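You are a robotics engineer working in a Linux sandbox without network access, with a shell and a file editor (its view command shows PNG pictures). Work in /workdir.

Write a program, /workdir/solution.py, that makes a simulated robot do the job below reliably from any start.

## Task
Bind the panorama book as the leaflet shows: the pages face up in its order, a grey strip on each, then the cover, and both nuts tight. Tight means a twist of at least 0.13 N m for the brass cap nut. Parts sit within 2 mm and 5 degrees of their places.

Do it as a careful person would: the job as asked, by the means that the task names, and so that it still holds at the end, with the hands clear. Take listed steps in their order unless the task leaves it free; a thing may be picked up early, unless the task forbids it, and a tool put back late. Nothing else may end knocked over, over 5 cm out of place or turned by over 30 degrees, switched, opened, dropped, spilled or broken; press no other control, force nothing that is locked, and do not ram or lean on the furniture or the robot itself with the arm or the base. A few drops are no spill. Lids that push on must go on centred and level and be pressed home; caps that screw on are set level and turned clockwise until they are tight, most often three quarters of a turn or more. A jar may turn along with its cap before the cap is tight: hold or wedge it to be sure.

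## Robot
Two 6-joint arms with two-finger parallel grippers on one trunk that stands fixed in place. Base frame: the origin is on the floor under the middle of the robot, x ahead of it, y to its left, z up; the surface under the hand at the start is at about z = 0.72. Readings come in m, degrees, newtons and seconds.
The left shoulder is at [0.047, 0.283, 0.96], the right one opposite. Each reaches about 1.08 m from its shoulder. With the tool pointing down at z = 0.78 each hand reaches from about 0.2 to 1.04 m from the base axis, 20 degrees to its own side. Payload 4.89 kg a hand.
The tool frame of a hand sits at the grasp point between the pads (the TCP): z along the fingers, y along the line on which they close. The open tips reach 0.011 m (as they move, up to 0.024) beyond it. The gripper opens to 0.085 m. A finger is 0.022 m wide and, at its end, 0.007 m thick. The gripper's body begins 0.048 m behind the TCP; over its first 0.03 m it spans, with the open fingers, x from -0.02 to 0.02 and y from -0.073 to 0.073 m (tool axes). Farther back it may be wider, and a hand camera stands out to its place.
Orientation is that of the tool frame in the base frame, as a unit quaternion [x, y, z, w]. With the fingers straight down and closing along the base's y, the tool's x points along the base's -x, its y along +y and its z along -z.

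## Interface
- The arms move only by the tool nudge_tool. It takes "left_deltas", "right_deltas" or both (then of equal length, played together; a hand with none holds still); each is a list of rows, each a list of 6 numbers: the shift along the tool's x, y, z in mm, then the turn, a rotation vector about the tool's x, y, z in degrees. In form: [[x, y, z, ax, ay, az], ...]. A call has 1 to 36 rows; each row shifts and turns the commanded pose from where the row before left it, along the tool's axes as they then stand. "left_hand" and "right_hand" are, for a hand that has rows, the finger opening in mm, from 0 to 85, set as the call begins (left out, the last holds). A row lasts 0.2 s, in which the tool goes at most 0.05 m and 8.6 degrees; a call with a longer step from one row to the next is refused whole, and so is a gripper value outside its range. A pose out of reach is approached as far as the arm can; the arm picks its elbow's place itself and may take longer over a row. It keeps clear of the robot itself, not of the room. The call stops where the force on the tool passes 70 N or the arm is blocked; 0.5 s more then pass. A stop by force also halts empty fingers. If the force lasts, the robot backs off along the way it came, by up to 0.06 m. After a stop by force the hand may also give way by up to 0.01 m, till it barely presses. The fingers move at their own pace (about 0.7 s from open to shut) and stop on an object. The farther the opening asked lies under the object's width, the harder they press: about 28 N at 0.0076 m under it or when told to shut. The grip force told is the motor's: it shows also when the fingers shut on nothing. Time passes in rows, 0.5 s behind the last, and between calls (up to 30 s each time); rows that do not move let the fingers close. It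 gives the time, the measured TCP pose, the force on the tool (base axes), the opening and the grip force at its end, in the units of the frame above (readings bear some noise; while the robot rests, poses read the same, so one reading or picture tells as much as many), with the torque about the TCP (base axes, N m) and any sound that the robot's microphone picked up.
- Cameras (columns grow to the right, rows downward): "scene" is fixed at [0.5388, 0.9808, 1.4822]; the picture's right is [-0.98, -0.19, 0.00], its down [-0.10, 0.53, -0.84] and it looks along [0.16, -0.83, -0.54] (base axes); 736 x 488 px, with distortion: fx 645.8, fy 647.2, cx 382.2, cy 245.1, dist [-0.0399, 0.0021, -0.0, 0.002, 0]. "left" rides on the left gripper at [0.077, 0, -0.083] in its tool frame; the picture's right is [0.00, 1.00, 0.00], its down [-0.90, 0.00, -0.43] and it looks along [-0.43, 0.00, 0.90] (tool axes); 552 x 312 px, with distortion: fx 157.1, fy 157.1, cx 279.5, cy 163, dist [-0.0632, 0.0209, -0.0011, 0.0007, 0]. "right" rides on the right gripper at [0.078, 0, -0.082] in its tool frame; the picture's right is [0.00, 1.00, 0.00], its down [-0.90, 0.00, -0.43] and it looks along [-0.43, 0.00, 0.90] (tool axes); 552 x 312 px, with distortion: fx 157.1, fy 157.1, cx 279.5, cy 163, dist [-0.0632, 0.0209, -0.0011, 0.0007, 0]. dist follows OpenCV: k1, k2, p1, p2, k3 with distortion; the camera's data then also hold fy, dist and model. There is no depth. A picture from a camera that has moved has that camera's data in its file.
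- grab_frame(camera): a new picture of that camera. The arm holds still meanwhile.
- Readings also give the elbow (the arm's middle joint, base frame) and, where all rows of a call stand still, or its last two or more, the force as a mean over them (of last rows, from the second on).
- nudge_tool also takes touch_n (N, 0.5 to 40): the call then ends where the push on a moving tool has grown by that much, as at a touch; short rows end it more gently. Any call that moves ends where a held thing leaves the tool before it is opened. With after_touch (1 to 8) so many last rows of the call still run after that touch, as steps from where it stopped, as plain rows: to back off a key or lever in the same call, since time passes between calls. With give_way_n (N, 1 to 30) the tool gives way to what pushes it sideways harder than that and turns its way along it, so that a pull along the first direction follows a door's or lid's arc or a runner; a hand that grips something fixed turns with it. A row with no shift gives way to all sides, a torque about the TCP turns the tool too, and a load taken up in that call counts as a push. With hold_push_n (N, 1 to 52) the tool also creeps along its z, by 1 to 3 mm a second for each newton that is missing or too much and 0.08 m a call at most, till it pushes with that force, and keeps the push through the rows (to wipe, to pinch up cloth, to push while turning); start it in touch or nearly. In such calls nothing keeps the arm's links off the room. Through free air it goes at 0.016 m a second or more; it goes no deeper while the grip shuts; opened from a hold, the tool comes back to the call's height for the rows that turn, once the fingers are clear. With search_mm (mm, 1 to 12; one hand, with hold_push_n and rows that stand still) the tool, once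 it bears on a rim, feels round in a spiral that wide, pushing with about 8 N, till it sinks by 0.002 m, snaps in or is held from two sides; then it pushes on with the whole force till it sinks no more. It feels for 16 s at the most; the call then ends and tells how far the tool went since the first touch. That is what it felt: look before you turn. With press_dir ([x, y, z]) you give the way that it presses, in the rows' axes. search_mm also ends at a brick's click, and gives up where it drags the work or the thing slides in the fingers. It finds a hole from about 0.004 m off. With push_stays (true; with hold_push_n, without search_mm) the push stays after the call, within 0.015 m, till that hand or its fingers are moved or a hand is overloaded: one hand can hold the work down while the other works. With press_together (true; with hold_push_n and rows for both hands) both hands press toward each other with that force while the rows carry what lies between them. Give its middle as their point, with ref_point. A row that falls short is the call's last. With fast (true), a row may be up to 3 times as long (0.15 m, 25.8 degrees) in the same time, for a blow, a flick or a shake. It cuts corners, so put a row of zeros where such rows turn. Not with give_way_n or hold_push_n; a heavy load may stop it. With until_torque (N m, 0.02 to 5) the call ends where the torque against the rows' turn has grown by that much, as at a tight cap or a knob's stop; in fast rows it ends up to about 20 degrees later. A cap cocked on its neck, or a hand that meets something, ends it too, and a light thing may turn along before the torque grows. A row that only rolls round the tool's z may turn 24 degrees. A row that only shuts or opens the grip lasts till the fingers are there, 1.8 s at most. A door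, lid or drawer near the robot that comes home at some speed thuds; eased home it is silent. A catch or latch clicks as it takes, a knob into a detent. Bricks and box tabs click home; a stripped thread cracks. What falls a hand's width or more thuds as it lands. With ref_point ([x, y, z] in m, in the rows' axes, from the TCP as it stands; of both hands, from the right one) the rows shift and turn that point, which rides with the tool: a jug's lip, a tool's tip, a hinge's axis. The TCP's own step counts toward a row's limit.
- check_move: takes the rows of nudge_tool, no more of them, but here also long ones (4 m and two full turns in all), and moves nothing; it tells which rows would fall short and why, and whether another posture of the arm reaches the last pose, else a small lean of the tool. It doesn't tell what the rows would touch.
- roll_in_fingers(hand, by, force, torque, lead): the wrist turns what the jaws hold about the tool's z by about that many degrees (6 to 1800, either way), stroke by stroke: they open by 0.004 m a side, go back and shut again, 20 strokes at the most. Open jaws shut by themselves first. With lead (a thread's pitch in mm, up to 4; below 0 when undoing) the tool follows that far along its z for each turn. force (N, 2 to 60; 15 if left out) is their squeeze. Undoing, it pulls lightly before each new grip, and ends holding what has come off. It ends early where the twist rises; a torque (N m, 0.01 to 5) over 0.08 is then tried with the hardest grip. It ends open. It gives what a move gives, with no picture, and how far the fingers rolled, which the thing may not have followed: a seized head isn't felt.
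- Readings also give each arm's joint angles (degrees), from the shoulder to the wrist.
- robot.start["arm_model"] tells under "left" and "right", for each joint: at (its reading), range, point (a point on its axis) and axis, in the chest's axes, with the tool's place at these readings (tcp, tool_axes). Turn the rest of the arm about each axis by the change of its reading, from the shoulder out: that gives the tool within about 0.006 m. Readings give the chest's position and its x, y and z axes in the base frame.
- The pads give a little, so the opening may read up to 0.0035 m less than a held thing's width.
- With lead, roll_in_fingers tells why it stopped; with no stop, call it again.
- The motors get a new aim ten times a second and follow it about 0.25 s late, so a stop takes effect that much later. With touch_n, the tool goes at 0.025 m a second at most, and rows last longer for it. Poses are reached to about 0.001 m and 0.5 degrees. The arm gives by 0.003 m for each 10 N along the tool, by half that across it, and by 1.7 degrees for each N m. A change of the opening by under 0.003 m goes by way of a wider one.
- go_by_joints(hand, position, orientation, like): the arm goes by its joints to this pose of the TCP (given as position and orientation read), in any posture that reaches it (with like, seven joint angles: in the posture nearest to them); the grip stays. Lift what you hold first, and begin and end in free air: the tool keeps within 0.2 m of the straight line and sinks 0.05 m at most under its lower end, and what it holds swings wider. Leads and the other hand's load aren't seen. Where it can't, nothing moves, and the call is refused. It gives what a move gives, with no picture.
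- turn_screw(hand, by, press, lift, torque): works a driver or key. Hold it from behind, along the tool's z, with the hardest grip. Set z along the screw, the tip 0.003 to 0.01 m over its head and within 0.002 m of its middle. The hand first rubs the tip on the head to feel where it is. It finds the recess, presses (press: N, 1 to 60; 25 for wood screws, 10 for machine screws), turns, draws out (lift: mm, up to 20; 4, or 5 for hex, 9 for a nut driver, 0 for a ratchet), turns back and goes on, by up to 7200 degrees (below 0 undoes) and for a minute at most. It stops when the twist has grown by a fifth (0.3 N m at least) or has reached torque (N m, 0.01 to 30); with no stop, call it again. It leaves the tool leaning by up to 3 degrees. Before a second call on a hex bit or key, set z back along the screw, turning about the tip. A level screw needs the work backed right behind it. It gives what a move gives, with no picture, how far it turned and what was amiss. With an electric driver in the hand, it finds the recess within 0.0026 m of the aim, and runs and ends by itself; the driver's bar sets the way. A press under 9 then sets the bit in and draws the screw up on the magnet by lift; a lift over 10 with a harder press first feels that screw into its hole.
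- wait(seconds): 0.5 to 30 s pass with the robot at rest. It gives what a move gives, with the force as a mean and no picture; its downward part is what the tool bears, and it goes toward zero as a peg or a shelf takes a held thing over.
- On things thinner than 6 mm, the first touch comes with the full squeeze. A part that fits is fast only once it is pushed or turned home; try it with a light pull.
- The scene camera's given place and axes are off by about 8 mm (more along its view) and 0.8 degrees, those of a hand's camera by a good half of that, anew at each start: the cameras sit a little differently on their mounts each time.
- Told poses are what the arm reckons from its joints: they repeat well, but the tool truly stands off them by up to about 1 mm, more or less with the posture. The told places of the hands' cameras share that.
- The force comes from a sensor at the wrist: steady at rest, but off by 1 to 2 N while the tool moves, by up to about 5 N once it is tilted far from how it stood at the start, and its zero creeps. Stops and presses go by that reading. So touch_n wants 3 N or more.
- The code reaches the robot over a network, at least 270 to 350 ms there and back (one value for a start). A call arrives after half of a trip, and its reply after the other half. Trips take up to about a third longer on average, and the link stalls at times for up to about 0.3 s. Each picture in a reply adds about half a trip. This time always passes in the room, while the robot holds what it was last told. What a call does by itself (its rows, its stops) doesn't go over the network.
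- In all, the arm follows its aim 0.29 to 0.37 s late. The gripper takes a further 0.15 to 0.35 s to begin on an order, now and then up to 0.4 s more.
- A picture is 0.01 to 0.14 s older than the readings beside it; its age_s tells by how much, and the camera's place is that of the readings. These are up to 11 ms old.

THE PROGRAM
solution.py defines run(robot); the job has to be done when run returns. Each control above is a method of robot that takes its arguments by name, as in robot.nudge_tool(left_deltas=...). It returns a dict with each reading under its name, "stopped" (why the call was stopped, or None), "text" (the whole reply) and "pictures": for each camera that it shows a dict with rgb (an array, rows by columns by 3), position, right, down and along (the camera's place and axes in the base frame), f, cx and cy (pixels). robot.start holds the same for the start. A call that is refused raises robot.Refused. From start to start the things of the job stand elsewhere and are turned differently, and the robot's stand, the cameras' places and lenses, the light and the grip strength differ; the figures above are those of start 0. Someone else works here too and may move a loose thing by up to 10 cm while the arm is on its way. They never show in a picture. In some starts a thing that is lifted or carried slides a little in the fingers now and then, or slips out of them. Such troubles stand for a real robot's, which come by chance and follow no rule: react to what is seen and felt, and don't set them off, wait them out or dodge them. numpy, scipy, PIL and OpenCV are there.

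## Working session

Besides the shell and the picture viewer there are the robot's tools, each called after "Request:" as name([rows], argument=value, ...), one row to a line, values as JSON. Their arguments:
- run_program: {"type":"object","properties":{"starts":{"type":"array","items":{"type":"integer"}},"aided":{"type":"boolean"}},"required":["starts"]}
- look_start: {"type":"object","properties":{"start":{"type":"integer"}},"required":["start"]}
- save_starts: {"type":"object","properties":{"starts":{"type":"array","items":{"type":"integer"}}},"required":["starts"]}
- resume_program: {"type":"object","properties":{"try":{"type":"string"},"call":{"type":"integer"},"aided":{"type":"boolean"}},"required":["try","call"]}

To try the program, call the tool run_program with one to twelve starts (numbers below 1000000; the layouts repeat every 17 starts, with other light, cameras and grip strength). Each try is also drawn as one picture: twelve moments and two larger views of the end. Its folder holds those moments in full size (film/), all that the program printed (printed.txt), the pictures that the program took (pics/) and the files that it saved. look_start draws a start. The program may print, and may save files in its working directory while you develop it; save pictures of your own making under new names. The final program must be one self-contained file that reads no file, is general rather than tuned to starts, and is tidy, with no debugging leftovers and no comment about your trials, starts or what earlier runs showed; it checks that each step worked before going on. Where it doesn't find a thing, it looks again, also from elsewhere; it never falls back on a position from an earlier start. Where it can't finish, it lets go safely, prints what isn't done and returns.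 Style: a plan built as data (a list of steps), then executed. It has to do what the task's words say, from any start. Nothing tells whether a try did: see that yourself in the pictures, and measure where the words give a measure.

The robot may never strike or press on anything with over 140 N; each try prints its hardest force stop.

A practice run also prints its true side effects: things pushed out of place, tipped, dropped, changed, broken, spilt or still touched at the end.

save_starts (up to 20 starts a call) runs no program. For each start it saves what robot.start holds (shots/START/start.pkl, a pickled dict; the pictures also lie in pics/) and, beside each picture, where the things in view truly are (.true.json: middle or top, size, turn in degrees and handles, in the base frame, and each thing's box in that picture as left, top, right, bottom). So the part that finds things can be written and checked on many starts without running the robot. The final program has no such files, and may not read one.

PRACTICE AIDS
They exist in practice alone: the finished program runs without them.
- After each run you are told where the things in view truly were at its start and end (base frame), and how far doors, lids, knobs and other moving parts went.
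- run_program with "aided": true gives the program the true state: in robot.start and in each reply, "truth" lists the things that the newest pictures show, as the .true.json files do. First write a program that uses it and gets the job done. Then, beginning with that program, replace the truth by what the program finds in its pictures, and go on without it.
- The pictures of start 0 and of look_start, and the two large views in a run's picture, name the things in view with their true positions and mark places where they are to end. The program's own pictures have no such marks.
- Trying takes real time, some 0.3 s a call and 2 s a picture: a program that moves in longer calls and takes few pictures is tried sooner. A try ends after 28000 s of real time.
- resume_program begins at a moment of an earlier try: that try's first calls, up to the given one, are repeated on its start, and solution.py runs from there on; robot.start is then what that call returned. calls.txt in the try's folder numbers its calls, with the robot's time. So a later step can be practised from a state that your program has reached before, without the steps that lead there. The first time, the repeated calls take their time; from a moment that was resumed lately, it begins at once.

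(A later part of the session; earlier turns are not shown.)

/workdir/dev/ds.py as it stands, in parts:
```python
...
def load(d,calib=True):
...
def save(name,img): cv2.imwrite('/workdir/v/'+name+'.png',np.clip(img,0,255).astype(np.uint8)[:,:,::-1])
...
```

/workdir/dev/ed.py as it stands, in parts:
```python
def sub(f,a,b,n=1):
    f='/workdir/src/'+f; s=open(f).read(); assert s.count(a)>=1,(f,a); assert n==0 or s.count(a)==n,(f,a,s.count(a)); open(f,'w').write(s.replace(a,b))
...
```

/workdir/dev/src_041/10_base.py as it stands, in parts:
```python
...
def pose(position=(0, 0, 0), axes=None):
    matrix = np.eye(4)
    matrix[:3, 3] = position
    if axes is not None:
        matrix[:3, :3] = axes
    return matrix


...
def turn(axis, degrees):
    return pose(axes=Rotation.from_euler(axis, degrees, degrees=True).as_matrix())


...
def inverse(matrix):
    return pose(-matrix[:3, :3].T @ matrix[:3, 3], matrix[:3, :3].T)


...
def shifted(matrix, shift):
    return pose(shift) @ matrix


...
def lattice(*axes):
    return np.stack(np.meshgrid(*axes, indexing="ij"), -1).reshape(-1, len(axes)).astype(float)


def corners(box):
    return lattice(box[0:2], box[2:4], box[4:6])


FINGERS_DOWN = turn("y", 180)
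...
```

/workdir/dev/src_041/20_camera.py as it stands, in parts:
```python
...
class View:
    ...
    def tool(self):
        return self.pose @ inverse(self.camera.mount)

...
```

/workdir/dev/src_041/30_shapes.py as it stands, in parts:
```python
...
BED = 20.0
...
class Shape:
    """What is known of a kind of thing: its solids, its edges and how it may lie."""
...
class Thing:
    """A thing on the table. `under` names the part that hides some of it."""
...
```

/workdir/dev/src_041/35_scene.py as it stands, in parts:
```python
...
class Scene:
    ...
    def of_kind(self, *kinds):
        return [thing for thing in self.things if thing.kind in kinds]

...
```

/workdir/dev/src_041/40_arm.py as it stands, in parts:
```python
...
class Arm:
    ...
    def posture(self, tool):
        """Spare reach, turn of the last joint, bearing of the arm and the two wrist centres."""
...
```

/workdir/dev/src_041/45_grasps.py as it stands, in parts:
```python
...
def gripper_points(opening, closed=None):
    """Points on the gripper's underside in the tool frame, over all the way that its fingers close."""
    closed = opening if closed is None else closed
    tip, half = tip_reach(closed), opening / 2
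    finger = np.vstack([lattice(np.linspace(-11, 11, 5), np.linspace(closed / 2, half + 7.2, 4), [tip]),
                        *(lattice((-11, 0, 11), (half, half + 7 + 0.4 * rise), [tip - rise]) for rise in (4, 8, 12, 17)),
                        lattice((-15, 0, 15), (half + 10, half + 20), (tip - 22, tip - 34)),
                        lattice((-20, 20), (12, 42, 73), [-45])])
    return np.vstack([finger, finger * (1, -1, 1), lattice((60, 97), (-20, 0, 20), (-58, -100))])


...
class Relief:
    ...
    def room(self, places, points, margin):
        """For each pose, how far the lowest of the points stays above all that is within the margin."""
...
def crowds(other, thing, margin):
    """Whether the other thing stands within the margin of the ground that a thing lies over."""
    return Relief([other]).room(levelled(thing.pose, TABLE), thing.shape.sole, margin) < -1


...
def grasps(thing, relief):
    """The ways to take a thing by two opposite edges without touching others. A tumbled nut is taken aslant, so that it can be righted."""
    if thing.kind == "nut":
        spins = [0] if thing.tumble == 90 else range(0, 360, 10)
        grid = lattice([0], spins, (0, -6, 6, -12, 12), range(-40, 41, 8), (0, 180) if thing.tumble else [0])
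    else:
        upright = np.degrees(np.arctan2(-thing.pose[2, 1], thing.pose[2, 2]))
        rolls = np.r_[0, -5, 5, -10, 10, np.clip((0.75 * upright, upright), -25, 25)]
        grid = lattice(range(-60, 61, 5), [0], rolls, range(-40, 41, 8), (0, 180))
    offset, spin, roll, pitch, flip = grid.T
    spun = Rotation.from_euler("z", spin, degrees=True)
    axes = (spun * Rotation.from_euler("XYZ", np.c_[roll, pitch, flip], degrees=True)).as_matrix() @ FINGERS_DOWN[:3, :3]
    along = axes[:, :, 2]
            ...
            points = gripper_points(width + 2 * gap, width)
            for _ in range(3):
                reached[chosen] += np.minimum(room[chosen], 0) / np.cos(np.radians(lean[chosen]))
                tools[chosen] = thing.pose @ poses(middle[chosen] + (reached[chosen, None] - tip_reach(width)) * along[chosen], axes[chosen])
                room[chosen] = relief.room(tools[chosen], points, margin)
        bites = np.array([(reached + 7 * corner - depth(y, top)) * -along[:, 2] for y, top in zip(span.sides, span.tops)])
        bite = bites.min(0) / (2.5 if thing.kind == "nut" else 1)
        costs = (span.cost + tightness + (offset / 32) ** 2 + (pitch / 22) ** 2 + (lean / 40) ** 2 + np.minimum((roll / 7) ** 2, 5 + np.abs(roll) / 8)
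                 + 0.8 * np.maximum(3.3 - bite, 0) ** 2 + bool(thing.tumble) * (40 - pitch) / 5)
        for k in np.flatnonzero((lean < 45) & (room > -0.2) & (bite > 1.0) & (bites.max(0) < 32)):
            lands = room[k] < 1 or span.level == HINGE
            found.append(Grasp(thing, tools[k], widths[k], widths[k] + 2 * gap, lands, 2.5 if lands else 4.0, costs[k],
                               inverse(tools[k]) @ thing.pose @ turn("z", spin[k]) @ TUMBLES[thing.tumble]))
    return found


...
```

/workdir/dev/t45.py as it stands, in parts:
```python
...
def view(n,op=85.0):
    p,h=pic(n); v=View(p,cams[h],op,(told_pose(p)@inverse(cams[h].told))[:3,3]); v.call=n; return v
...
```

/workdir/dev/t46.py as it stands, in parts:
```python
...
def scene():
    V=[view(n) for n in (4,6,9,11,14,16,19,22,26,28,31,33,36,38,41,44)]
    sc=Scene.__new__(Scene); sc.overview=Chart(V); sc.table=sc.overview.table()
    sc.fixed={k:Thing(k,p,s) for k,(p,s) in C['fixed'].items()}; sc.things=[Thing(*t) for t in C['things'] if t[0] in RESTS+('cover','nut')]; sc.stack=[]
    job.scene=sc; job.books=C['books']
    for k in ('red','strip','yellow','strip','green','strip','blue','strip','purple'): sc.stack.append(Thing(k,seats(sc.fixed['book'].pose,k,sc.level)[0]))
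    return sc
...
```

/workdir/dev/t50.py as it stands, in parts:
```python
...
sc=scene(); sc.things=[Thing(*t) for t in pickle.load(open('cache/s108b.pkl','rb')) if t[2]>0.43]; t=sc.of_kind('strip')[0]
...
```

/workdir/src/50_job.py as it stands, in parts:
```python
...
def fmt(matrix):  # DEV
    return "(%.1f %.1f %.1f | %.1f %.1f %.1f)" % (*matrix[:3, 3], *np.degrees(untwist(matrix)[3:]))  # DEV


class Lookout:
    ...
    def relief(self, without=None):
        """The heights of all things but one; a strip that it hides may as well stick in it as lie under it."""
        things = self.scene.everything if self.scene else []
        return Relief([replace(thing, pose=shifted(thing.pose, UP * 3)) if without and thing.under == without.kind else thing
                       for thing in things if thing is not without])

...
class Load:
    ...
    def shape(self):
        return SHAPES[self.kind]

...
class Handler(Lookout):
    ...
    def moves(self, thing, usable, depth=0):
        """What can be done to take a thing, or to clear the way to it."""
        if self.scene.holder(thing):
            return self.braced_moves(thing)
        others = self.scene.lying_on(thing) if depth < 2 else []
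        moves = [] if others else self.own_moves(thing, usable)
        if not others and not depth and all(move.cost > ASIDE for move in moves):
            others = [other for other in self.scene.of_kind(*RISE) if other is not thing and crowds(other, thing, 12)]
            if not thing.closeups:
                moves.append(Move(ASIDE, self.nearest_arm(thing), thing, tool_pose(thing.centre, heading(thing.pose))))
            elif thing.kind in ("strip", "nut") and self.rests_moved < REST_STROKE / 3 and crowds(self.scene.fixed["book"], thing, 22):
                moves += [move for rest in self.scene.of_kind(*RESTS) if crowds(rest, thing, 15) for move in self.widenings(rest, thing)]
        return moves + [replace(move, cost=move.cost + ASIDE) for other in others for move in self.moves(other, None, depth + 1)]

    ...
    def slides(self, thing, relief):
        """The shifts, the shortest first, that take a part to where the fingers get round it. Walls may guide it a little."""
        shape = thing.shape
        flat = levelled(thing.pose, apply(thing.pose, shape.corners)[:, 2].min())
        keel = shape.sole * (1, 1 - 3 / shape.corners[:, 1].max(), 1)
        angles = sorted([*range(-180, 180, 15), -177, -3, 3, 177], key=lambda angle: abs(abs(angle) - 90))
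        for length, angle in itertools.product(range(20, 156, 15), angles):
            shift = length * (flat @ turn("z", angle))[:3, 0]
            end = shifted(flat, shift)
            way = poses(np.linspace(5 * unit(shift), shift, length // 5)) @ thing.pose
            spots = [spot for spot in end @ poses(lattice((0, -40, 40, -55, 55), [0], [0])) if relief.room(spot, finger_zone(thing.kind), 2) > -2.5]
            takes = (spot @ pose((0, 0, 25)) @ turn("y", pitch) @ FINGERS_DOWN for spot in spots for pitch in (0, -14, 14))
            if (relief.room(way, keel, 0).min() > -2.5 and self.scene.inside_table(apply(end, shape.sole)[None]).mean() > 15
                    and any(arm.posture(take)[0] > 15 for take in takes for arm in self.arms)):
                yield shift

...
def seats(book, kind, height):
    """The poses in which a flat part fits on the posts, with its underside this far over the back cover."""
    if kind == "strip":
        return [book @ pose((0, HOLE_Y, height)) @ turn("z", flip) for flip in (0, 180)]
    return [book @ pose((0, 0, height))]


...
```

```bash
cd /workdir/runs/041_start125; for n in 722 724 726 728 730; do f=$(ls pics/*${n}_*.json 2>/dev/null | head -1); echo $f; python3 - <<E
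import json
d=json.load(open("$f"))
import numpy as np
print({k:(np.round(v,3).tolist() if isinstance(v,list) else v) for k,v in d.items() if k in ('position','right','down','along')})
E
done; ls pics | sed -n '1,3p'; cd /workdir/dev; cat t51.py | head -40; cat t45.py | head -40; sed -n 560,600p ../src/50_job.py
```

```text
pics/724_right.json
{'position': [0.724, -0.074, 0.883], 'right': [-1.0, 0.005, -0.001], 'down': [0.004, 0.903, 0.429], 'along': [0.003, 0.429, -0.904]}
pics/726_right.json
{'position': [0.834, -0.075, 0.883], 'right': [-1.0, 0.005, -0.001], 'down': [0.004, 0.903, 0.429], 'along': [0.003, 0.429, -0.903]}
pics/728_right.json
{'position': [0.858, 0.04, 0.852], 'right': [-0.002, -1.0, -0.0], 'down': [-0.903, 0.002, 0.429], 'along': [-0.429, 0.001, -0.903]}
pics/730_right.json
{'position': [0.857, 0.04, 0.84], 'right': [-0.002, -1.0, -0.0], 'down': [-0.904, 0.002, 0.429], 'along': [-0.429, 0.001, -0.904]}
000_left.json
000_left.png
000_right.json
from t50 import *
def rep(t):
    for m in sorted(job.moves(t,job.way_in),key=lambda m:m.cost)[:5]: print('  ',m.thing.kind,round(m.cost,1),m.arm.side,m.grasp is not None,m.rubs,m.shift,fmt(m.tool))
t.closeups=(view(653),); t0=time.time(); rep(t); print(time.time()-t0)
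rest=sc.of_kind('short rest')[0]; rest.pose=shifted(rest.pose,(-26,0,0)); job.rests_moved=32; print('after'); rep(t)
sc=scene(); job.rests_moved=0
for p in (pose((779.9,-54.7,725.0),Rotation.from_rotvec(np.radians((40.0,40.6,83.6))).as_matrix()),pose((788,-40,720))@turn('z',90.4)):
    sc.things=[o for o in sc.things if o.kind!='strip']; t=Thing('strip',p,0.55,(view(653),)); sc.things.append(t); print(fmt(p)); rep(t)
rest=sc.of_kind('short rest')[0]; rest.pose=shifted(rest.pose,(-26,0,0)); job.rests_moved=32
for x in (774,778,782,788): t.pose=pose((x,-50,720))@turn('z',90.4); t.score=0.8; print(x); rep(t)
from ds import *
import json
d='/workdir/runs/038_start108/pics/'
def pic(n,side=None):
    f=glob.glob(d+'%03d_%s.png'%(n,side or '*'))[0]; j=json.load(open(f[:-4]+'.json')); j['rgb']=rd(f); return j,os.path.basename(f)[:-4].split('_')[1]
S=pickle.load(open('/workdir/shots/108/start.pkl','rb'))
class R: pass
r=R(); r.start=S; job=Binder(r); cams={a.side:a.camera for a in job.arms}
def view(n,op=85.0):
    p,h=pic(n); v=View(p,cams[h],op,(told_pose(p)@inverse(cams[h].told))[:3,3]); v.call=n; return v
if __name__=='__main__':
    sw={'right':[view(n) for n in (4,6,9,11,14,16,19,22)],'left':[view(n) for n in (26,28,31,33,36,38,41,44)]}
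    for h in sw: cams[h].calibrate(sw[h])
    V=sw['right']+sw['left']; sc=Scene(V); job.scene=sc; sc.update(V)
    for h,ns in (('left',(47,49,52,54)),('right',(58,61,64,66))):
        b=measure(sc.fixed['book'],[view(n) for n in ns],0.5); sc.fixed['book']=b; job.books[h]=b.pose; print(fmt(b.pose))
    print([(t.kind,t.centre.round(),round(slope(t.pose)),round(t.score,2)) for t in sc.things])
    pickle.dump(dict(cams={h:(c.told,c.fix,c.tone) for h,c in cams.items()},things=[(t.kind,t.pose,t.score) for t in sc.things],fixed={k:(t.pose,t.score) for k,t in sc.fixed.items()},books=job.books),open('cache/s108.pkl','wb'))
        elif edges_met(load.shape, slid, view) > edges_met(load.shape, place, view) + 3 + 0.7 * leap:
            place, load.anchor = slid, inverse(view.tool) @ slid
        load.hold = inverse(view.tool) @ place

    def free_places(self, kind, near):
        """Level poses in which a part can lie by itself, each with a cost, the cheapest first."""
        options = [(3.0, pose((x, y, TABLE)) @ turn("z", yaw))
                   for x, y, yaw in lattice(range(620, 921, 15), range(-390, 391, 15), range(0, 360, 30))]
        for rest, flip in itertools.product(self.scene.of_kind(*RESTS), (0, 180)):
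            options += [(2.0, rest.pose @ pose((x, y, BOARD)) @ turn("z", flip + 90)) for x, y in lattice(range(-30, 31, 10), range(-40, 41, 20))]
            if kind != "nut":
                options += [(0.0, rest.pose @ pose((0, y, RAIL)) @ turn("z", flip)) for y in range(-85, 86, 10)]
        costs, places = (np.array(column) for column in zip(*options))
        relief, shape = self.relief(), SHAPES[kind]
        inside = self.scene.inside_table(np.array([apply(place, shape.corners) for place in places])).min(1)
        free = (relief.room(places, shape.sole, 4) > -0.5) & (inside > 8) & (np.abs(places[:, 1, 3]) < 400)
        costs, places = costs[free], places[free]
        costs += np.linalg.norm(places[:, :3, 3] - near, axis=1) / 100 + 8 * (relief.room(places, finger_zone(kind), 5) < -0.5)
        return sorted(zip(costs, places), key=lambda pair: pair[0])

    def put_down(self, arm, takers):
        """Lays the held part where it is easy to take again for one of these arms. If it hangs steeply, its lower edge is set down first."""
        load, relief = arm.load, self.relief()
        hold = load.hold @ turn("z", 90 * (load.kind == "nut"))
        roll = np.degrees(np.arctan2(-hold[2, 1], -hold[2, 2]))
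        edge = pose((0, -np.sign(roll) * load.shape.corners[:, 1].max(), 0))
        points = np.vstack([apply(load.hold, load.shape.corners), gripper_points(load.width + 10, load.width)])
        best = np.inf, None, None
        for cost, place in self.free_places(load.kind, arm.aim[:3, 3]):
            if cost >= best[0]:
                break
            cost += 12 * all(taker.posture(tool_pose(place[:3, 3] + UP * 25, 0))[0] < (140 if abs(roll) > 80 else 25) for taker in takers)
            for lean in {"strip": (25,), "nut": (40, 33)}.get(load.kind, (40, 25)):
                tool = place @ edge @ turn("x", roll - np.clip(roll, -lean, lean)) @ inverse(edge) @ inverse(hold)
                raised = max(0.0, -relief.room(tool, points, 2))
                total = cost + (raised / 5) ** 2 + (40 - lean) / 10
                if total < best[0] and arm.reaches(shifted(tool, UP * (raised + 20)), 6) and arm.reaches(tool @ pose((0, 0, -25)), 6):
                    best = total, place, shifted(tool, UP * raised)
        _, place, tool = best
        if place is None:
            raise Trouble(f"there is no room to lay the {load.kind} part down")Traceback (most recent call last):
  File "<stdin>", line 2, in <module>
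FileNotFoundError: [Errno 2] No such file or directory: ''
```

```bash
cd /workdir; python3 - <<'E'
from PIL import Image
import glob
fs=[]
for n in (724,726,728,730):
    fs+=sorted(glob.glob(f'runs/041_start125/pics/*{n}_*.png'))[:1]
print(fs)
ims=[Image.open(f).convert('RGB').resize((828,468)) for f in fs]
W=Image.new('RGB',(1656,936))
for i,im in enumerate(ims): W.paste(im,((i%2)*828,(i//2)*468))
W.save('v/k125.png')
E
```

```text
['runs/041_start125/pics/724_right.png', 'runs/041_start125/pics/726_right.png', 'runs/041_start125/pics/728_right.png', 'runs/041_start125/pics/730_right.png']
```

View /workdir/v/k125.png

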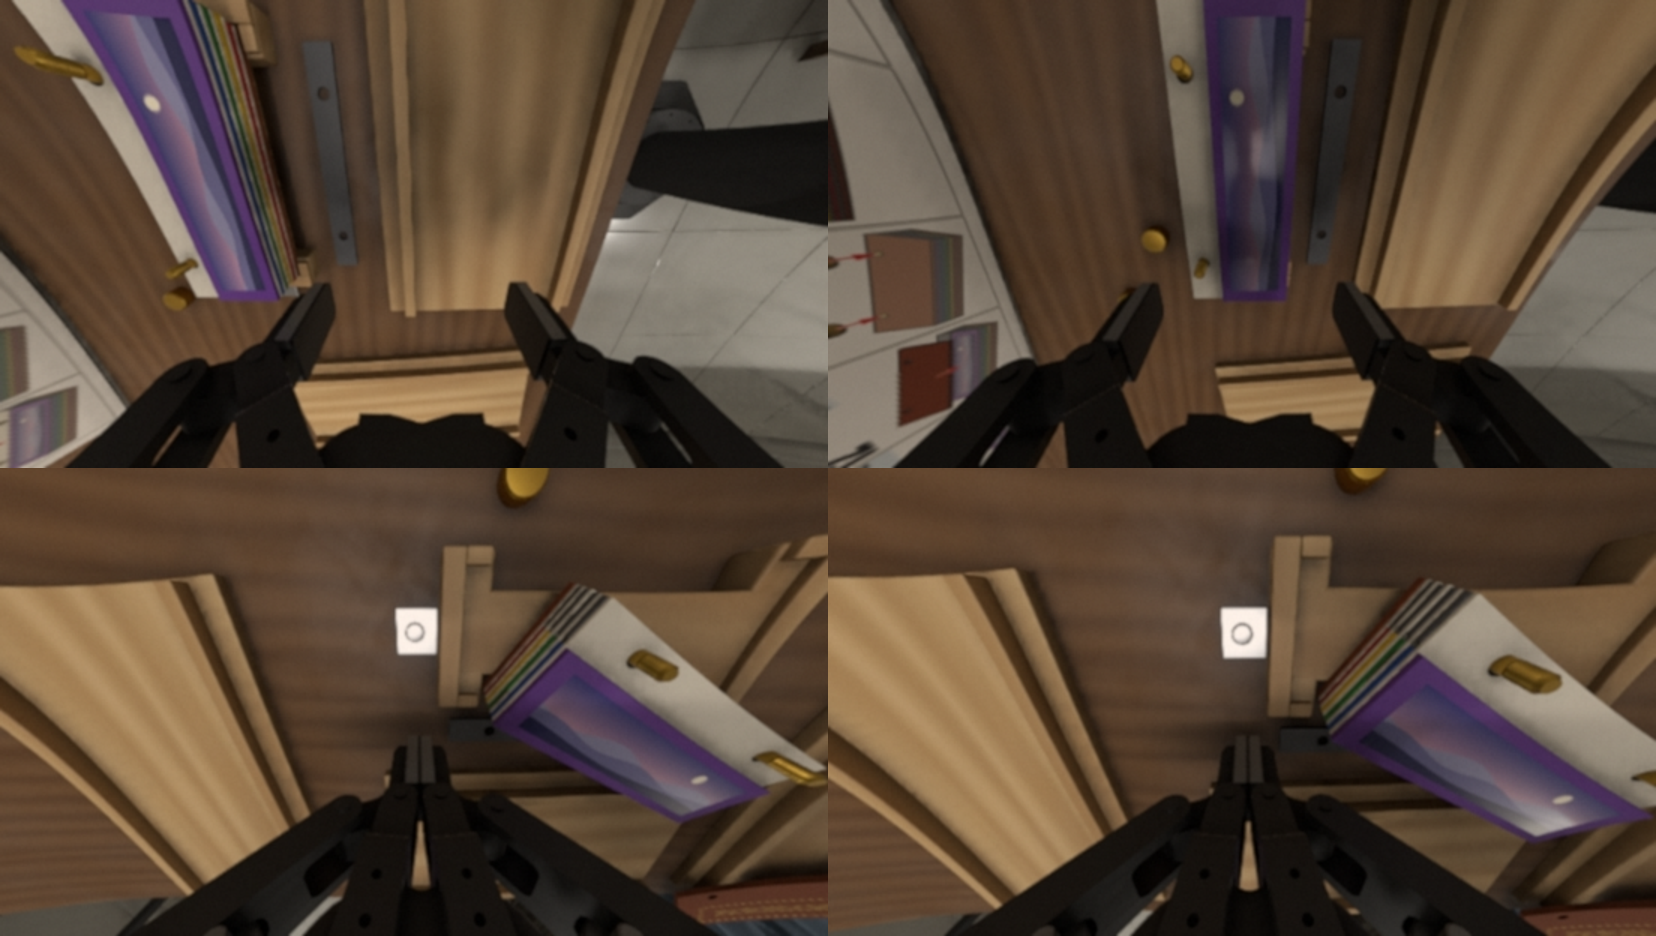

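```bash
cd /workdir; grep -n "\.solids\|SHAPES\[\"book\"\]\|book.shape\| or arm.opening" src/*.py | cut -c1-190; sed -n '600,860p' src/50_job.py | grep -n "nut" | cut -c1-200; cat dev/t50.py
```

```text
src/30_shapes.py:59:        self.solids, self.levels, self.half_turn = solids, levels, half_turn
src/30_shapes.py:87:                          for box in self.solids])
src/30_shapes.py:128:SHAPES["book"] = Shape([(-X - 11, X + 11, -35, 35, -BED, 0), (-X - 11, -X, -35, 35, 0, 10), (X, X + 11, -35, 35, 0, 10)]
src/35_scene.py:149:    box = np.reshape(other.shape.solids[solids], (-1, 3, 2))[:, :2]
src/45_grasps.py:37:            for box in thing.shape.solids:
src/50_job.py:39:        points = np.vstack([gripper_points(width) for width in (arm.opening, opening or arm.opening)]
src/50_job.py:128:        shape = copy.copy(SHAPES["book"])
44:    if kind == "nut":
61:        self.nuts = {}
139:        """The arms that have reach and room to turn a nut on a post, the best first."""
150:        if post not in self.nuts:
151:            self.start_nut(post)
153:            arm = self.take_nut(post, NUT_WIDTH - SQUEEZE)
157:        self.leave_nut(arm)
159:    def start_nut(self, post):
160:        """Sets a nut level on a post and gives it its first turn under a light push."""
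162:        arm = self.fetch("nut", turners, lambda arm, load, relief: arm in turners and not load.askew and slope(load.hold) < 1.5)
169:            raise Trouble("the nut has slid in the fingers")
171:            raise Trouble("the nut did not meet the post")
172:        print("  nut touch", (arm.measured() @ arm.load.hold - hover)[:3, 3].round(1), arm.force.round(1))  # DEV
177:        print("  nut start", binds, (arm.measured() @ arm.load.hold - hover)[:3, 3].round(1), arm.force.round(1))  # DEV
180:            raise Trouble("the nut binds on the post")
182:        self.nuts[post] = Thing("nut", seat)
183:        self.scene.stack.append(self.nuts[post])
185:    def take_nut(self, post, opening):
186:        """Takes a new grip on the nut on a post, with the wrist wound back. Returns the arm."""
187:        arm = min(self.turners(post), key=lambda arm: distance(arm.aim, self.nuts[post].pose) > 100)
193:                raise Trouble("the fingers came down on the nut")
201:            nut = self.nuts.pop(post)
202:            self.scene.stack.remove(nut)
203:            arm.load = Load("nut", NUT_WIDTH, inverse(tool) @ nut.pose, np.eye(4))
204:            self.inspect(arm, self.let_go(arm, nut.pose))
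205:            raise Trouble("the nut has come off the post")
209:        """Turns a nut home with the hardest grip, then checks with a new grip that it bears enough twist."""
211:            stop = self.take_nut(post, 0).roll(70, 4, until_torque=HOME_TORQUE)
215:        arm = self.take_nut(post, 0)
218:        self.leave_nut(arm)
220:            raise Trouble("the nut does not get tight")
222:    def leave_nut(self, arm):
from t46 import *
sc=scene(); sc.things=[Thing(*t) for t in pickle.load(open('cache/s108b.pkl','rb')) if t[2]>0.43]; t=sc.of_kind('strip')[0]
if __name__=='__main__':
  rel=job.relief(t)
  print(rel.maps[0][760-400:820-400,800-50].round()-720)
  for z,y0,name in ((723.5,-40,'rub'),(720,-138,'shove')):
   for yaw in (90,):
    for lean in (0,8,16,20,24,28,32,36,40):
      row=[]
      for x in range(790,802):
        tools,_=shut_fingers(yaw,[np.radians(lean)*np.array([0,-1,0.])]); T=shifted(tools[:1],(x,y0,z))
        ways=poses(np.linspace((0,0,0),(0,97,0),16))@T[:,None]; row.append(round(float(rel.room(ways,SHUT_FINGERS,0).min()),1))
      print(name,yaw,lean,row)
  for arm in job.arms:
   for shift in list(job.slides(t,rel))[:1]:
    R=[]
    for costs,tools,stroke,rubs in pushes(t,shift,arm.outward(t.centre)):
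        ways=poses(np.linspace(0*stroke,stroke,16))@tools[:,None]; room=rel.room(ways,SHUT_FINGERS,0).min(1)
        k=np.argmax(room); R.append((rubs,round(float(room[k]),1),fmt(tools[k]@pose((0,0,24))),k,arm.reaches(tools[k],6)))
    print(arm.side,shift)
    for r in sorted(R,key=lambda r:-r[1])[:3]: print('  ',r)
```

```bash
cd /workdir; sed -n '600,800p' src/50_job.py | grep -v "# DEV"
```

```text
            raise Trouble(f"there is no room to lay the {load.kind} part down")
        self.travel(arm, shifted(tool, UP * 15))
        self.see_load(arm, arm.look())
        if arm.feel(shifted(arm.aim, -UP * (14.5 + 4 * load.askew)), slow=10):
            arm.lift(1.5)
        self.let_go(arm, place)

    def let_go(self, arm, place):
        """Opens the fingers and takes them off a part that is to come to lie in this pose."""
        load, arm.load = arm.load, None
        thing = Thing(load.kind, place, 0.7)
        self.scene.things.append(thing)
        arm.grip(load.width + 9)
        if load.askew:
            arm.move(arm.aim @ pose((0, 0, -25)), step=5.0)
        arm.lift(30)
        return thing

    def recover(self):
        """Frees the hands after a mishap, and looks for a part that has fallen."""
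        for arm in self.arms:
            if arm.aim[2, 3] < TABLE + 130:
                arm.follow(arm.path(arm.drawn_in(shifted(arm.aim, UP * 30)), step=6.0))
            if arm.holds:
                self.put_down(arm, self.arms)
            elif arm.load:
                thing = Thing(arm.load.kind, levelled(arm.aim @ arm.load.hold, TABLE))
                thing.pose = shifted(thing.pose, -UP * self.relief().room(thing.pose, thing.shape.sole, 0))
                arm.load = None
                self.scene.things.append(thing)
                self.inspect(arm, thing)


# ----------------------------------------------------------------------------------- binding

HOVER = POST + 3
NUT_WIDTH = 2 * NUT_RADIUS
STROKE = 320.0
SEATED_TORQUE, HOME_TORQUE, PROOF_TORQUE = 0.08, 0.22, 0.15


def hole_places(kind):
    if kind == "nut":
        return np.zeros((1, 3))
    return lattice((-HOLE_X, HOLE_X), [0 if kind == "strip" else HOLE_Y], [0])


def seats(book, kind, height):
    """The poses in which a flat part fits on the posts, with its underside this far over the back cover."""
    if kind == "strip":
        return [book @ pose((0, HOLE_Y, height)) @ turn("z", flip) for flip in (0, 180)]
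    return [book @ pose((0, 0, height))]


class Binder(Handler):
    """The steps of the plan."""

    def __init__(self, robot):
        super().__init__(robot)
        self.nuts = {}

    def way_in(self, arm, load, relief):
        """For a part held like this: its pose over the posts, and how far it can be lowered from there."""
        ways = []
        for seat in seats(self.books[arm.side], load.kind, HOVER) if arm.side in self.books else ():
            tool = seat @ inverse(load.hold)
            if tool[2, 2] < -0.6 and abs(tool[2, 1]) < 0.2 and arm.reaches(tool, 6):
                drop = min(relief.room(tool, gripper_points(load.width + 9, load.width), 2), HOVER - self.scene.level) - 0.7
                if drop > max(8, HOVER - self.scene.level - 12) and arm.reaches(shifted(tool, -UP * drop), 6):
                    ways.append((-arm.posture(tool)[0], len(ways), seat, drop))
        return min(ways)[2:] if ways else None

    def thread(self, part):
        if any(self.bind(thing) for thing in self.scene.of_kind(part) if thing.score > 0.6):
            return
        arm = self.fetch(part, [arm for arm in self.arms if arm.side in self.books], self.way_in)
        seat = self.lower_on_posts(arm)
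        thing = self.let_go(arm, seat)
        yaw = yaw_and_lean(arm.aim)[0]
        views = self.look_from(arm, self.viewpoints(arm, thing.centre, yaw))
        bound = self.check_seat(thing, seat, views)
        if not bound or part in PAGE_ORDER:
            across = self.look_from(arm, self.viewpoints(arm, thing.centre, yaw + 90))
            if not bound and not self.check_seat(thing, seat, across):
                self.scene.review(thing, across)
                raise Trouble(f"the {part} part does not lie on the posts")
            views += across
        self.scene.search_wedged(views)

    def check_seat(self, thing, seat, views):
        seen = measure(Thing(thing.kind, seat), views, 0)
        thing.pose, thing.score, thing.closeups = seen.pose, seen.score, tuple(views)
        return thing.score > 0.45 and self.bind(thing)

    def lower_on_posts(self, arm):
        for _ in range(4):
            way = self.way_in(arm, arm.load, self.relief())
            if not way:
                break
            hover, drop = way
            self.travel(arm, arm.drawn_in(shifted(hover, UP * 6) @ inverse(arm.load.hold)))
            self.home_in(arm, hover)
            arm.feel(shifted(arm.aim, -UP * 8), slow=9)
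            view = arm.look()
            self.see_load(arm, view)
            holes = hole_places(arm.load.kind)
            sunk = apply(view.tool @ arm.load.hold, holes) - apply(hover, holes)
            if sunk[:, 2].max() < -5.5 and np.abs(sunk[:, :2]).max() < 2.5:
                arm.feel(shifted(arm.aim, -UP * max(1.0, drop + sunk[:, 2].mean())), slow=10)
                return shifted(hover, UP * (self.scene.level - HOVER))
            arm.lift(6 - sunk[:, 2].min(), step=3.0)
        self.put_down(arm, self.arms)
        self.measure_book()
        raise Trouble("the holes did not take the posts")

    def bind(self, thing):
        """Counts a part as bound if close views show it lying in its place on the posts."""
        holes = hole_places(thing.kind)
        for arm in self.arms:
            if arm.side in self.books and thing.seen_by(arm.camera):
                for seat in seats(self.books[arm.side], thing.kind, self.scene.level):
                    errors = np.abs(apply(thing.pose, holes) - apply(seat, holes)).max(0)
                    if np.all(errors < (3.5, 3.5, 6)):
                        self.scene.things.remove(thing)
                        self.scene.stack.append(Thing(thing.kind, seat))
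                        return True
        return False

    def over_post(self, arm, post, height):
        """The tool upright over a post, with its tips this far over the back cover and the wrist wound back."""
        tool = tool_pose(apply(self.books[arm.side], hole_places("cover")[post] + UP * (height + tip_reach(NUT_WIDTH))), 0)
        return tool @ turn("z", arm.posture(tool)[1] - STROKE / 2)

    def turners(self, post):
        """The arms that have reach and room to turn a nut on a post, the best first."""
        arms, relief = [], self.relief()
        for arm in (arm for arm in self.arms if arm.side in self.books):
            tools = [self.over_post(arm, post, HOVER + 3) @ turn("z", angle) for angle in range(0, 360, 10)]
            if arm.reaches(self.over_post(arm, post, self.scene.level), 4) and relief.room(tools, gripper_points(NUT_WIDTH + 9), 2).min() > 0:
                arms.append((-arm.posture(tools[0])[0], len(arms), arm))
        if not arms:
            raise Trouble("the post is out of reach")
        return [arm for *_, arm in sorted(arms)]

    def screw(self, post):
        if post not in self.nuts:
            self.start_nut(post)
        for _ in range(9):
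            arm = self.take_nut(post, NUT_WIDTH - SQUEEZE)
            if arm.roll(STROKE, 23, hold_push_n=3, until_torque=SEATED_TORQUE):
                break
        self.leave_nut(arm)

    def start_nut(self, post):
        """Sets a nut level on a post and gives it its first turn under a light push."""
        turners = self.turners(post)
        arm = self.fetch("nut", turners, lambda arm, load, relief: arm in turners and not load.askew and slope(load.hold) < 1.5)
        seat = (pose(apply(self.books[arm.side], hole_places("cover")[post] + UP * self.scene.level))
                @ turn("z", heading(self.over_post(arm, post, 0) @ arm.load.hold)))
        hover = shifted(seat, UP * (HOVER - self.scene.level))
        self.travel(arm, arm.drawn_in(shifted(hover, UP * 6) @ inverse(arm.load.hold)))
        self.home_in(arm, hover)
        if distance(arm.load.hold, arm.load.anchor) > 2.2:
            raise Trouble("the nut has slid in the fingers")
        if not arm.feel(shifted(arm.aim, -UP * 9), slow=10):
            raise Trouble("the nut did not meet the post")
        axis = pose((arm.aim @ arm.load.hold)[:3, 3])
        binds = arm.follow([axis @ turn("z", -angle) @ inverse(axis) @ arm.aim for angle in np.linspace(0, 300, 37)],
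                           hold_push_n=4, until_torque=0.1)
        arm.aim = arm.measured()
        if binds:
            arm.roll(arm.posture(arm.aim)[1] - STROKE / 2 - 6, 8)
            raise Trouble("the nut binds on the post")
        arm.load = None
        self.nuts[post] = Thing("nut", seat)
        self.scene.stack.append(self.nuts[post])

    def take_nut(self, post, opening):
        """Takes a new grip on the nut on a post, with the wrist wound back. Returns the arm."""
        arm = min(self.turners(post), key=lambda arm: distance(arm.aim, self.nuts[post].pose) > 100)
        tool = self.over_post(arm, post, self.scene.level + 5)
        if distance(arm.aim, tool) > 12:
            self.travel(arm, arm.drawn_in(shifted(tool, UP * 22)), NUT_WIDTH + 9)
            self.home_in(arm, shifted(tool, UP * 18), 1.0)
            if arm.feel(shifted(arm.aim, -UP * 18), slow=12):
                raise Trouble("the fingers came down on the nut")
        else:
            arm.grip(NUT_WIDTH + 9)
            arm.roll(arm.posture(arm.aim)[1] - STROKE / 2, 23)
            arm.aim = arm.measured()
            arm.move(tool)
        arm.grip(opening)
        if abs(arm.opening - NUT_WIDTH) > 2:
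            nut = self.nuts.pop(post)
```

```bash
cd /workdir; sed -n 140,165p src/35_scene.py; grep -n "lies_on\|covers(\|overlap(" src/*.py | cut -c1-200 | head -20; grep -n "\"book\"" src/35_scene.py | cut -c1-200; cat dev/t46.py | head -30
```

```text
                scores = maps.ravel()[(seeds @ steps)[:, None] + spots] @ np.float32(shape.spot_weight)
                if scores.max() > best.score:
                    best = Thing(kind, pose(np.r_[self.cells[tuple(seeds[scores.argmax()])], TABLE + level]) @ local, scores.max())
        return best


def shared(thing, other, solids=slice(None)):
    """Which spots of a thing's rim lie over or under the other thing, or some of its solids."""
    points = apply(inverse(other.pose) @ thing.pose, thing.shape.spots[thing.shape.inside])[:, :2]
    box = np.reshape(other.shape.solids[solids], (-1, 3, 2))[:, :2]
    return np.all((points > box.min((0, 2))) & (points < box.max((0, 2))), 1)


def overlap(thing, other):
    return shared(thing, other).mean()


def way_out(strip, page):
    """The shortest slide, in its own axes, that takes a strip out of a page without more of it going into the frame."""
    for length, angle in lattice(range(5, 200, 5), range(0, 360, 5)):
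        slide = length * turn("z", angle)[:3, 0]
        if not overlap(Thing("strip", strip.pose @ pose(slide)), page):
            way = [shared(Thing("strip", strip.pose @ pose(slide * share)), page, slice(1)) for share in np.linspace(0, 1, 8)]
            if np.mean(np.any(way, 0) & ~way[0]) < 0.04:
                return slide
    raise Trouble("the strip has no way out of the page")
src/35_scene.py:153:def overlap(thing, other):
src/35_scene.py:161:        if not overlap(Thing("strip", strip.pose @ pose(slide)), page):
src/35_scene.py:198:def lies_on(upper, lower):
src/35_scene.py:245:        return [other for other in self.of_kind(*RISE) if other is not thing and lies_on(other, thing)]
src/35_scene.py:249:        return next((page for page in self.stack if page.kind == thing.under and overlap(thing, page)), None)
src/35_scene.py:263:                and all(overlap(thing, other) < limit for other in others))
src/35_scene.py:273:                if not (kind == "book" and subject and overlap(subject, thing)):
src/35_scene.py:309:        if overlap(thing, self.fixed["book"]):
src/35_scene.py:332:                and any(overlap(thing, rest) > 0.4 for rest in self.of_kind(*RESTS))
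src/35_scene.py:333:                and not any(overlap(thing, other) for other in self.of_kind(*RISE))):
src/35_scene.py:364:                    print("   wedged?", page.kind, "%.2f %.2f %.2f" % (grey, strip.score, overlap(strip, page)), strip.centre.round())  # DEV
src/35_scene.py:368:            self.things = [thing for thing in self.things if thing.kind != "strip" or overlap(thing, strip) < 0.3] + [strip]
src/35_scene.py:390:            guesses = {kind: chart.best_guess(kind) if overlap(old, guess) > 0.1 or not single else old
src/50_job.py:278:                    - 1.0 * any(lies_on(thing, other) for other in self.scene.of_kind(*RISE) if other is not thing))
10:    if kind in ("cover", "book") or (kind in PAGE_ORDER and thing.score < 0.6):
210:HIDING = {"book": (np.eye(4), (-HALF_LENGTH, HALF_LENGTH, -HALF_WIDTH, HALF_WIDTH, 0, POST + 4)),
221:        for kind in ("leaflet", "book"):
253:        top = Thing("cover", shifted(self.fixed["book"].pose, UP * (self.level - COVER)))
273:                if not (kind == "book" and subject and overlap(subject, thing)):
309:        if overlap(thing, self.fixed["book"]):
353:        chart, found = Chart(self.masked(views, self.fixed["book"])), []
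from t45 import *
C=pickle.load(open('cache/s108.pkl','rb'))
for h,c in cams.items(): c.told,c.fix,c.tone=C['cams'][h]
def scene():
    V=[view(n) for n in (4,6,9,11,14,16,19,22,26,28,31,33,36,38,41,44)]
    sc=Scene.__new__(Scene); sc.overview=Chart(V); sc.table=sc.overview.table()
    sc.fixed={k:Thing(k,p,s) for k,(p,s) in C['fixed'].items()}; sc.things=[Thing(*t) for t in C['things'] if t[0] in RESTS+('cover','nut')]; sc.stack=[]
    job.scene=sc; job.books=C['books']
    for k in ('red','strip','yellow','strip','green','strip','blue','strip','purple'): sc.stack.append(Thing(k,seats(sc.fixed['book'].pose,k,sc.level)[0]))
    return sc
def sh(sc): print([(t.kind,t.centre.round(1),round(slope(t.pose)),round(t.score,2)) for t in sc.things if t.kind=='strip'])
if __name__=='__main__':
    sc=scene()
    sc.update([view(n) for n in (601,603,605,607,609,611,613,615,618,620,622,624,626,628,631,633)]); sh(sc)
    t=sc.of_kind('strip'); t=t[0] if t else Thing('strip',pose((781,-56,725))@turn('z',90))
    if t not in sc.things: sc.things.append(t)
    t=sc.review(t,[view(636),view(638)]); sh(sc); print(fmt(t.pose))
    for m in job.moves(t,job.way_in): print(m.cost,m.arm.side,m.grasp is not None,m.rubs,m.shift,fmt(m.tool))
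    t2=sc.review(t,[view(649),view(651)]); sh(sc)
    if t2:
        for m in job.moves(t2,job.way_in): print(m.cost,m.arm.side,m.grasp is not None,m.rubs,m.shift,fmt(m.tool))
        t2=sc.review(t2,[view(653),view(655)]); sh(sc)
    if t2:
        print(fmt(t2.pose))
        for m in job.moves(t2,job.way_in): print(m.cost,m.arm.side,m.grasp is not None,m.rubs,m.shift,fmt(m.tool))
```

```bash
cd /workdir/dev; cat > e60.py <<'E'
from ed import sub
sub('50_job.py','for width in (arm.opening, opening or arm.opening)]','for width in (arm.opening, opening) if width is not None]')
sub('45_grasps.py','''                        lattice((-20, 20), (12, 42, 73), [-45])])''','''                        *(lattice((-12, 0, 12), [min(half + out, 73)], [tip - rise]) for out, rise in ((28, 44), (34, 51))),
                        lattice((-20, 20), (12, 42, 73), [-45])])''')
sub('30_shapes.py','''SHAPES["book"] = Shape([(-X - 11, X + 11, -35, 35, -BED, 0), (-X - 11, -X, -35, 35, 0, 10), (X, X + 11, -35, 35, 0, 10)]
''','''SHAPES["book"] = Shape([(-X, X, -Y - 1, Y + 1, -BED, 0), (-X, 14 - X, -35, 35, -BED, 0), (X - 14, X, -35, 35, -BED, 0),
                        (-X - 11, -X, -35, 35, -BED, 10), (X, X + 11, -35, 35, -BED, 10)]
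''')
sub('50_job.py','crowds(self.scene.fixed["book"], thing, 22)','crowds(self.scene.fixed["book"], thing, 26)')
sub('45_grasps.py','grid = lattice([0], spins,','grid = lattice((0, -4, 4), spins,')
sub('45_grasps.py','''+ bool(thing.tumble) * (40 - pitch) / 5)''','''+ bool(thing.tumble) * (40 - pitch) / 5 + (thing.kind == "nut") * np.abs(offset))''')
E
python3 e60.py; cat > t60.py <<'E'
from t50 import *
def rep(t,us=None):
    t0=time.time()
    for m in sorted(job.moves(t,us),key=lambda m:m.cost)[:3]: print('  ',m.thing.kind,round(m.cost,1),m.arm.side,m.grasp is not None and round(m.grasp.opening),m.rubs,m.shift,fmt(inverse(m.thing.pose)@m.tool@FINGERS_DOWN))
    print('   %.1fs'%(time.time()-t0))
t.closeups=(view(653),)
rest=sc.of_kind('short rest')[0]; rest.pose=shifted(rest.pose,(-26,0,0)); job.rests_moved=32
print(fmt(sc.fixed['book'].pose),fmt(rest.pose))
for x in (770,777,783,790,796): t.pose=pose((x,-55,720))@turn('z',90.4); t.score=0.8; print(x); rep(t,job.way_in)
sc.things.remove(t)
b=sc.fixed['book'].pose
for k in ('strip','cover'): sc.stack.append(Thing(k,seats(b,k,sc.level)[0]))
for tum,x,y in ((180,803,-86),(0,803,-86),(180,796,-115),(90,802,-60),(0,877,-50),(180,877,-50)):
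    n=Thing('nut',pose((x,y,720))@turn('z',0),0.8,(view(653),),tumble=tum); sc.things.append(n); print('nut',tum,x,y); rep(n); sc.things.remove(n)
E
time python3 t60.py 2>&1 | tail -60
```

```text
(839.0 -49.7 739.6 | -0.0 -0.0 -90.1) (686.7 -70.6 720.0 | 0.0 0.0 -0.8)
770
   strip 12.0 right False False [ 3.04 66.93  0.  ] (-80.5 -9.7 26.5 | 19.8 17.8 -88.6)
   strip 13.4 left False False [ 3.22 70.93  0.  ] (-84.1 -2.0 24.0 | 0.0 -0.0 0.0)
   1.1s
777
   strip 11.6 right False False [ 3.04 66.93  0.  ] (-80.0 -0.0 24.0 | -0.0 -0.0 -90.0)
   strip 12.7 left False False [ 3.04 66.93  0.  ] (-80.0 -0.0 24.0 | 0.0 -0.0 90.0)
   0.6s
783
   strip 10.5 right 19 False None (35.0 2.1 25.9 | -5.0 -0.0 0.0)
   strip 11.6 left 19 False None (35.0 2.1 25.9 | -5.0 -0.0 0.0)
   strip 12.1 left False False [  2.19 -36.93   0.  ] (80.0 0.0 24.0 | 0.0 -0.0 90.0)
   0.4s
790
   strip 11.4 right False False [ -2.36 -51.95   0.  ] (78.5 3.0 25.6 | -8.4 2.9 89.8)
   strip 12.5 left False False [ -2.36 -51.95   0.  ] (81.8 2.8 25.6 | -1.8 8.7 89.8)
   1.1s
796
   strip 12.2 right False False [ -2.54 -55.94   0.  ] (84.8 15.4 23.4 | -39.9 2.1 0.0)
   strip 13.3 left False False [ -2.54 -55.94   0.  ] (84.8 15.4 23.4 | -39.9 2.1 0.0)
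   1.4s
nut 180 803 -86
   0.8s
nut 0 803 -86
   0.4s
nut 180 796 -115
   nut 14.9 right 20 False None (-15.9 0.0 26.4 | -49.6 0.0 173.0)
   nut 16.2 left 20 False None (-15.9 0.0 26.4 | -49.6 0.0 173.0)
   0.7s
nut 90 802 -60
   nut 18.6 right 20 False None (-6.8 0.0 27.0 | 0.0 -8.0 0.0)
   nut 19.7 left 20 False None (-6.8 0.0 27.0 | 0.0 -8.0 0.0)
   0.2s
nut 0 877 -50
   nut 14.3 right 22 False None (7.1 -4.5 28.6 | 12.0 8.0 0.8)
   0.5s
nut 180 877 -50
   nut 20.7 right 22 False None (7.1 -4.5 28.6 | 12.0 8.0 0.8)
   0.7s
real	0m11.403s
user	0m13.057s
sys	0m0.872s
```

```bash
cd /workdir/dev; cat > e61.py <<'E'
from ed import sub
sub('45_grasps.py','grid = lattice((0, -4, 4), spins,','grid = lattice((0, -6, 6), spins,')
sub('50_job.py','''        keel = shape.sole * (1, 1 - 3 / shape.corners[:, 1].max(), 1)
''','''        keel, hand = shape.sole * (1, 1 - 3 / shape.corners[:, 1].max(), 1), gripper_points(np.ptp(shape.corners[:, 1]) + 6)
''')
sub('50_job.py','''any(arm.posture(take)[0] > 15 for take in takes for arm in self.arms)):''','''any(arm.posture(take)[0] > 15 and relief.room(take, hand, 2) > -2.5 for take in takes for arm in self.arms)):''')
E
python3 e61.py; sed -i 's/for x in (770,777,783,790,796): t.pose/for dx,x in ((0,777),(0,783),(0,796),(-12,770),(0,777),(0,783),(0,790),(0,796)): rest.pose=shifted(rest.pose,(dx,0,0)); t.pose/' t60.py; time python3 t60.py 2>&1 | tail -60; ls t*.py | tr '\n' ' '; grep -l "braced_moves" t*.py
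```

```text
(839.0 -49.7 739.6 | -0.0 -0.0 -90.1) (686.7 -70.6 720.0 | 0.0 0.0 -0.8)
777
   strip 11.6 right False False [ 3.04 66.93  0.  ] (-80.0 -0.0 24.0 | -0.0 -0.0 -90.0)
   strip 12.7 left False False [ 3.04 66.93  0.  ] (-80.0 -0.0 24.0 | 0.0 -0.0 90.0)
   0.6s
783
   strip 10.5 right 19 False None (35.0 2.1 25.9 | -5.0 -0.0 0.0)
   strip 11.6 left 19 False None (35.0 2.1 25.9 | -5.0 -0.0 0.0)
   strip 12.4 left False False [  3.08 -51.91   0.  ] (80.0 0.0 24.0 | 0.0 -0.0 90.0)
   0.4s
796
   strip 12.2 right False False [ -2.54 -55.94   0.  ] (84.8 15.4 23.4 | -39.9 2.1 0.0)
   strip 13.3 left False False [ -2.54 -55.94   0.  ] (84.8 15.4 23.4 | -39.9 2.1 0.0)
   1.3s
770
   strip 1.2 right 19 False None (0.0 0.0 24.3 | -0.0 -0.0 0.0)
   strip 2.7 left 19 False None (-3.4 0.0 25.7 | 0.0 -8.0 0.0)
   0.3s
777
   strip 3.6 right 22 False None (0.0 2.1 25.8 | -5.0 -0.0 0.0)
   strip 4.7 left 22 False None (0.0 2.1 25.8 | -5.0 -0.0 0.0)
   0.2s
783
   strip 9.5 right 19 False None (35.0 2.1 25.6 | -5.0 -0.0 0.0)
   strip 10.6 left 19 False None (35.0 2.1 25.6 | -5.0 -0.0 0.0)
   0.2s
790
   strip 11.4 right False False [ -2.36 -51.95   0.  ] (78.5 3.0 25.6 | -8.4 2.9 89.8)
   strip 12.5 left False False [ -2.36 -51.95   0.  ] (81.8 2.8 25.6 | -1.8 8.7 89.8)
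   0.9s
796
   strip 12.2 right False False [ -2.54 -55.94   0.  ] (84.8 15.4 23.4 | -39.9 2.1 0.0)
   strip 13.3 left False False [ -2.54 -55.94   0.  ] (84.8 15.4 23.4 | -39.9 2.1 0.0)
   1.8s
nut 180 803 -86
   nut 18.3 right 20 False None (-18.7 0.0 27.5 | -49.6 0.0 173.0)
   nut 19.5 left 20 False None (-18.7 0.0 27.5 | -49.6 0.0 173.0)
   0.7s
nut 0 803 -86
   nut 15.1 right 21 False None (-12.5 2.4 29.9 | -6.0 -16.0 0.8)
   nut 16.3 left 21 False None (-12.5 2.4 29.9 | -6.0 -16.0 0.8)
   0.4s
nut 180 796 -115
   nut 11.7 right 24 False None (-17.9 0.0 26.4 | -49.6 0.0 173.0)
   nut 13.0 left 24 False None (-17.9 0.0 26.4 | -49.6 0.0 173.0)
   0.5s
nut 90 802 -60
   nut 15.4 right 24 False None (-8.8 0.0 27.0 | 0.0 -8.0 0.0)
   nut 16.5 left 24 False None (-8.8 0.0 27.0 | 0.0 -8.0 0.0)
   0.2s
nut 0 877 -50
   nut 11.0 right 20 False None (6.0 0.0 27.2 | 0.0 -0.0 180.0)
   0.3s
nut 180 877 -50
   nut 17.9 right 25 False None (9.1 -4.6 29.0 | 12.0 8.0 0.8)
   0.8s
t1.py t10.py t11.py t12.py t13.py t14.py t15.py t16.py t17.py t18.py t19.py t2.py t20.py t21.py t22.py t23.py t24.py t25.py t26.py t27.py t28.py t29.py t3.py t30.py t31.py t32.py t33.py t34.py t35.py t36.py t37.py t38.py t39.py t4.py t40.py t41.py t42.py t43.py t44.py t45.py t46.py t47.py t48.py t49.py t5.py t50.py t51.py t52.py t6.py t60.py t7.py t8.py t9.py t27.py
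real	0m11.514s
user	0m14.610s
sys	0m0.612s
```

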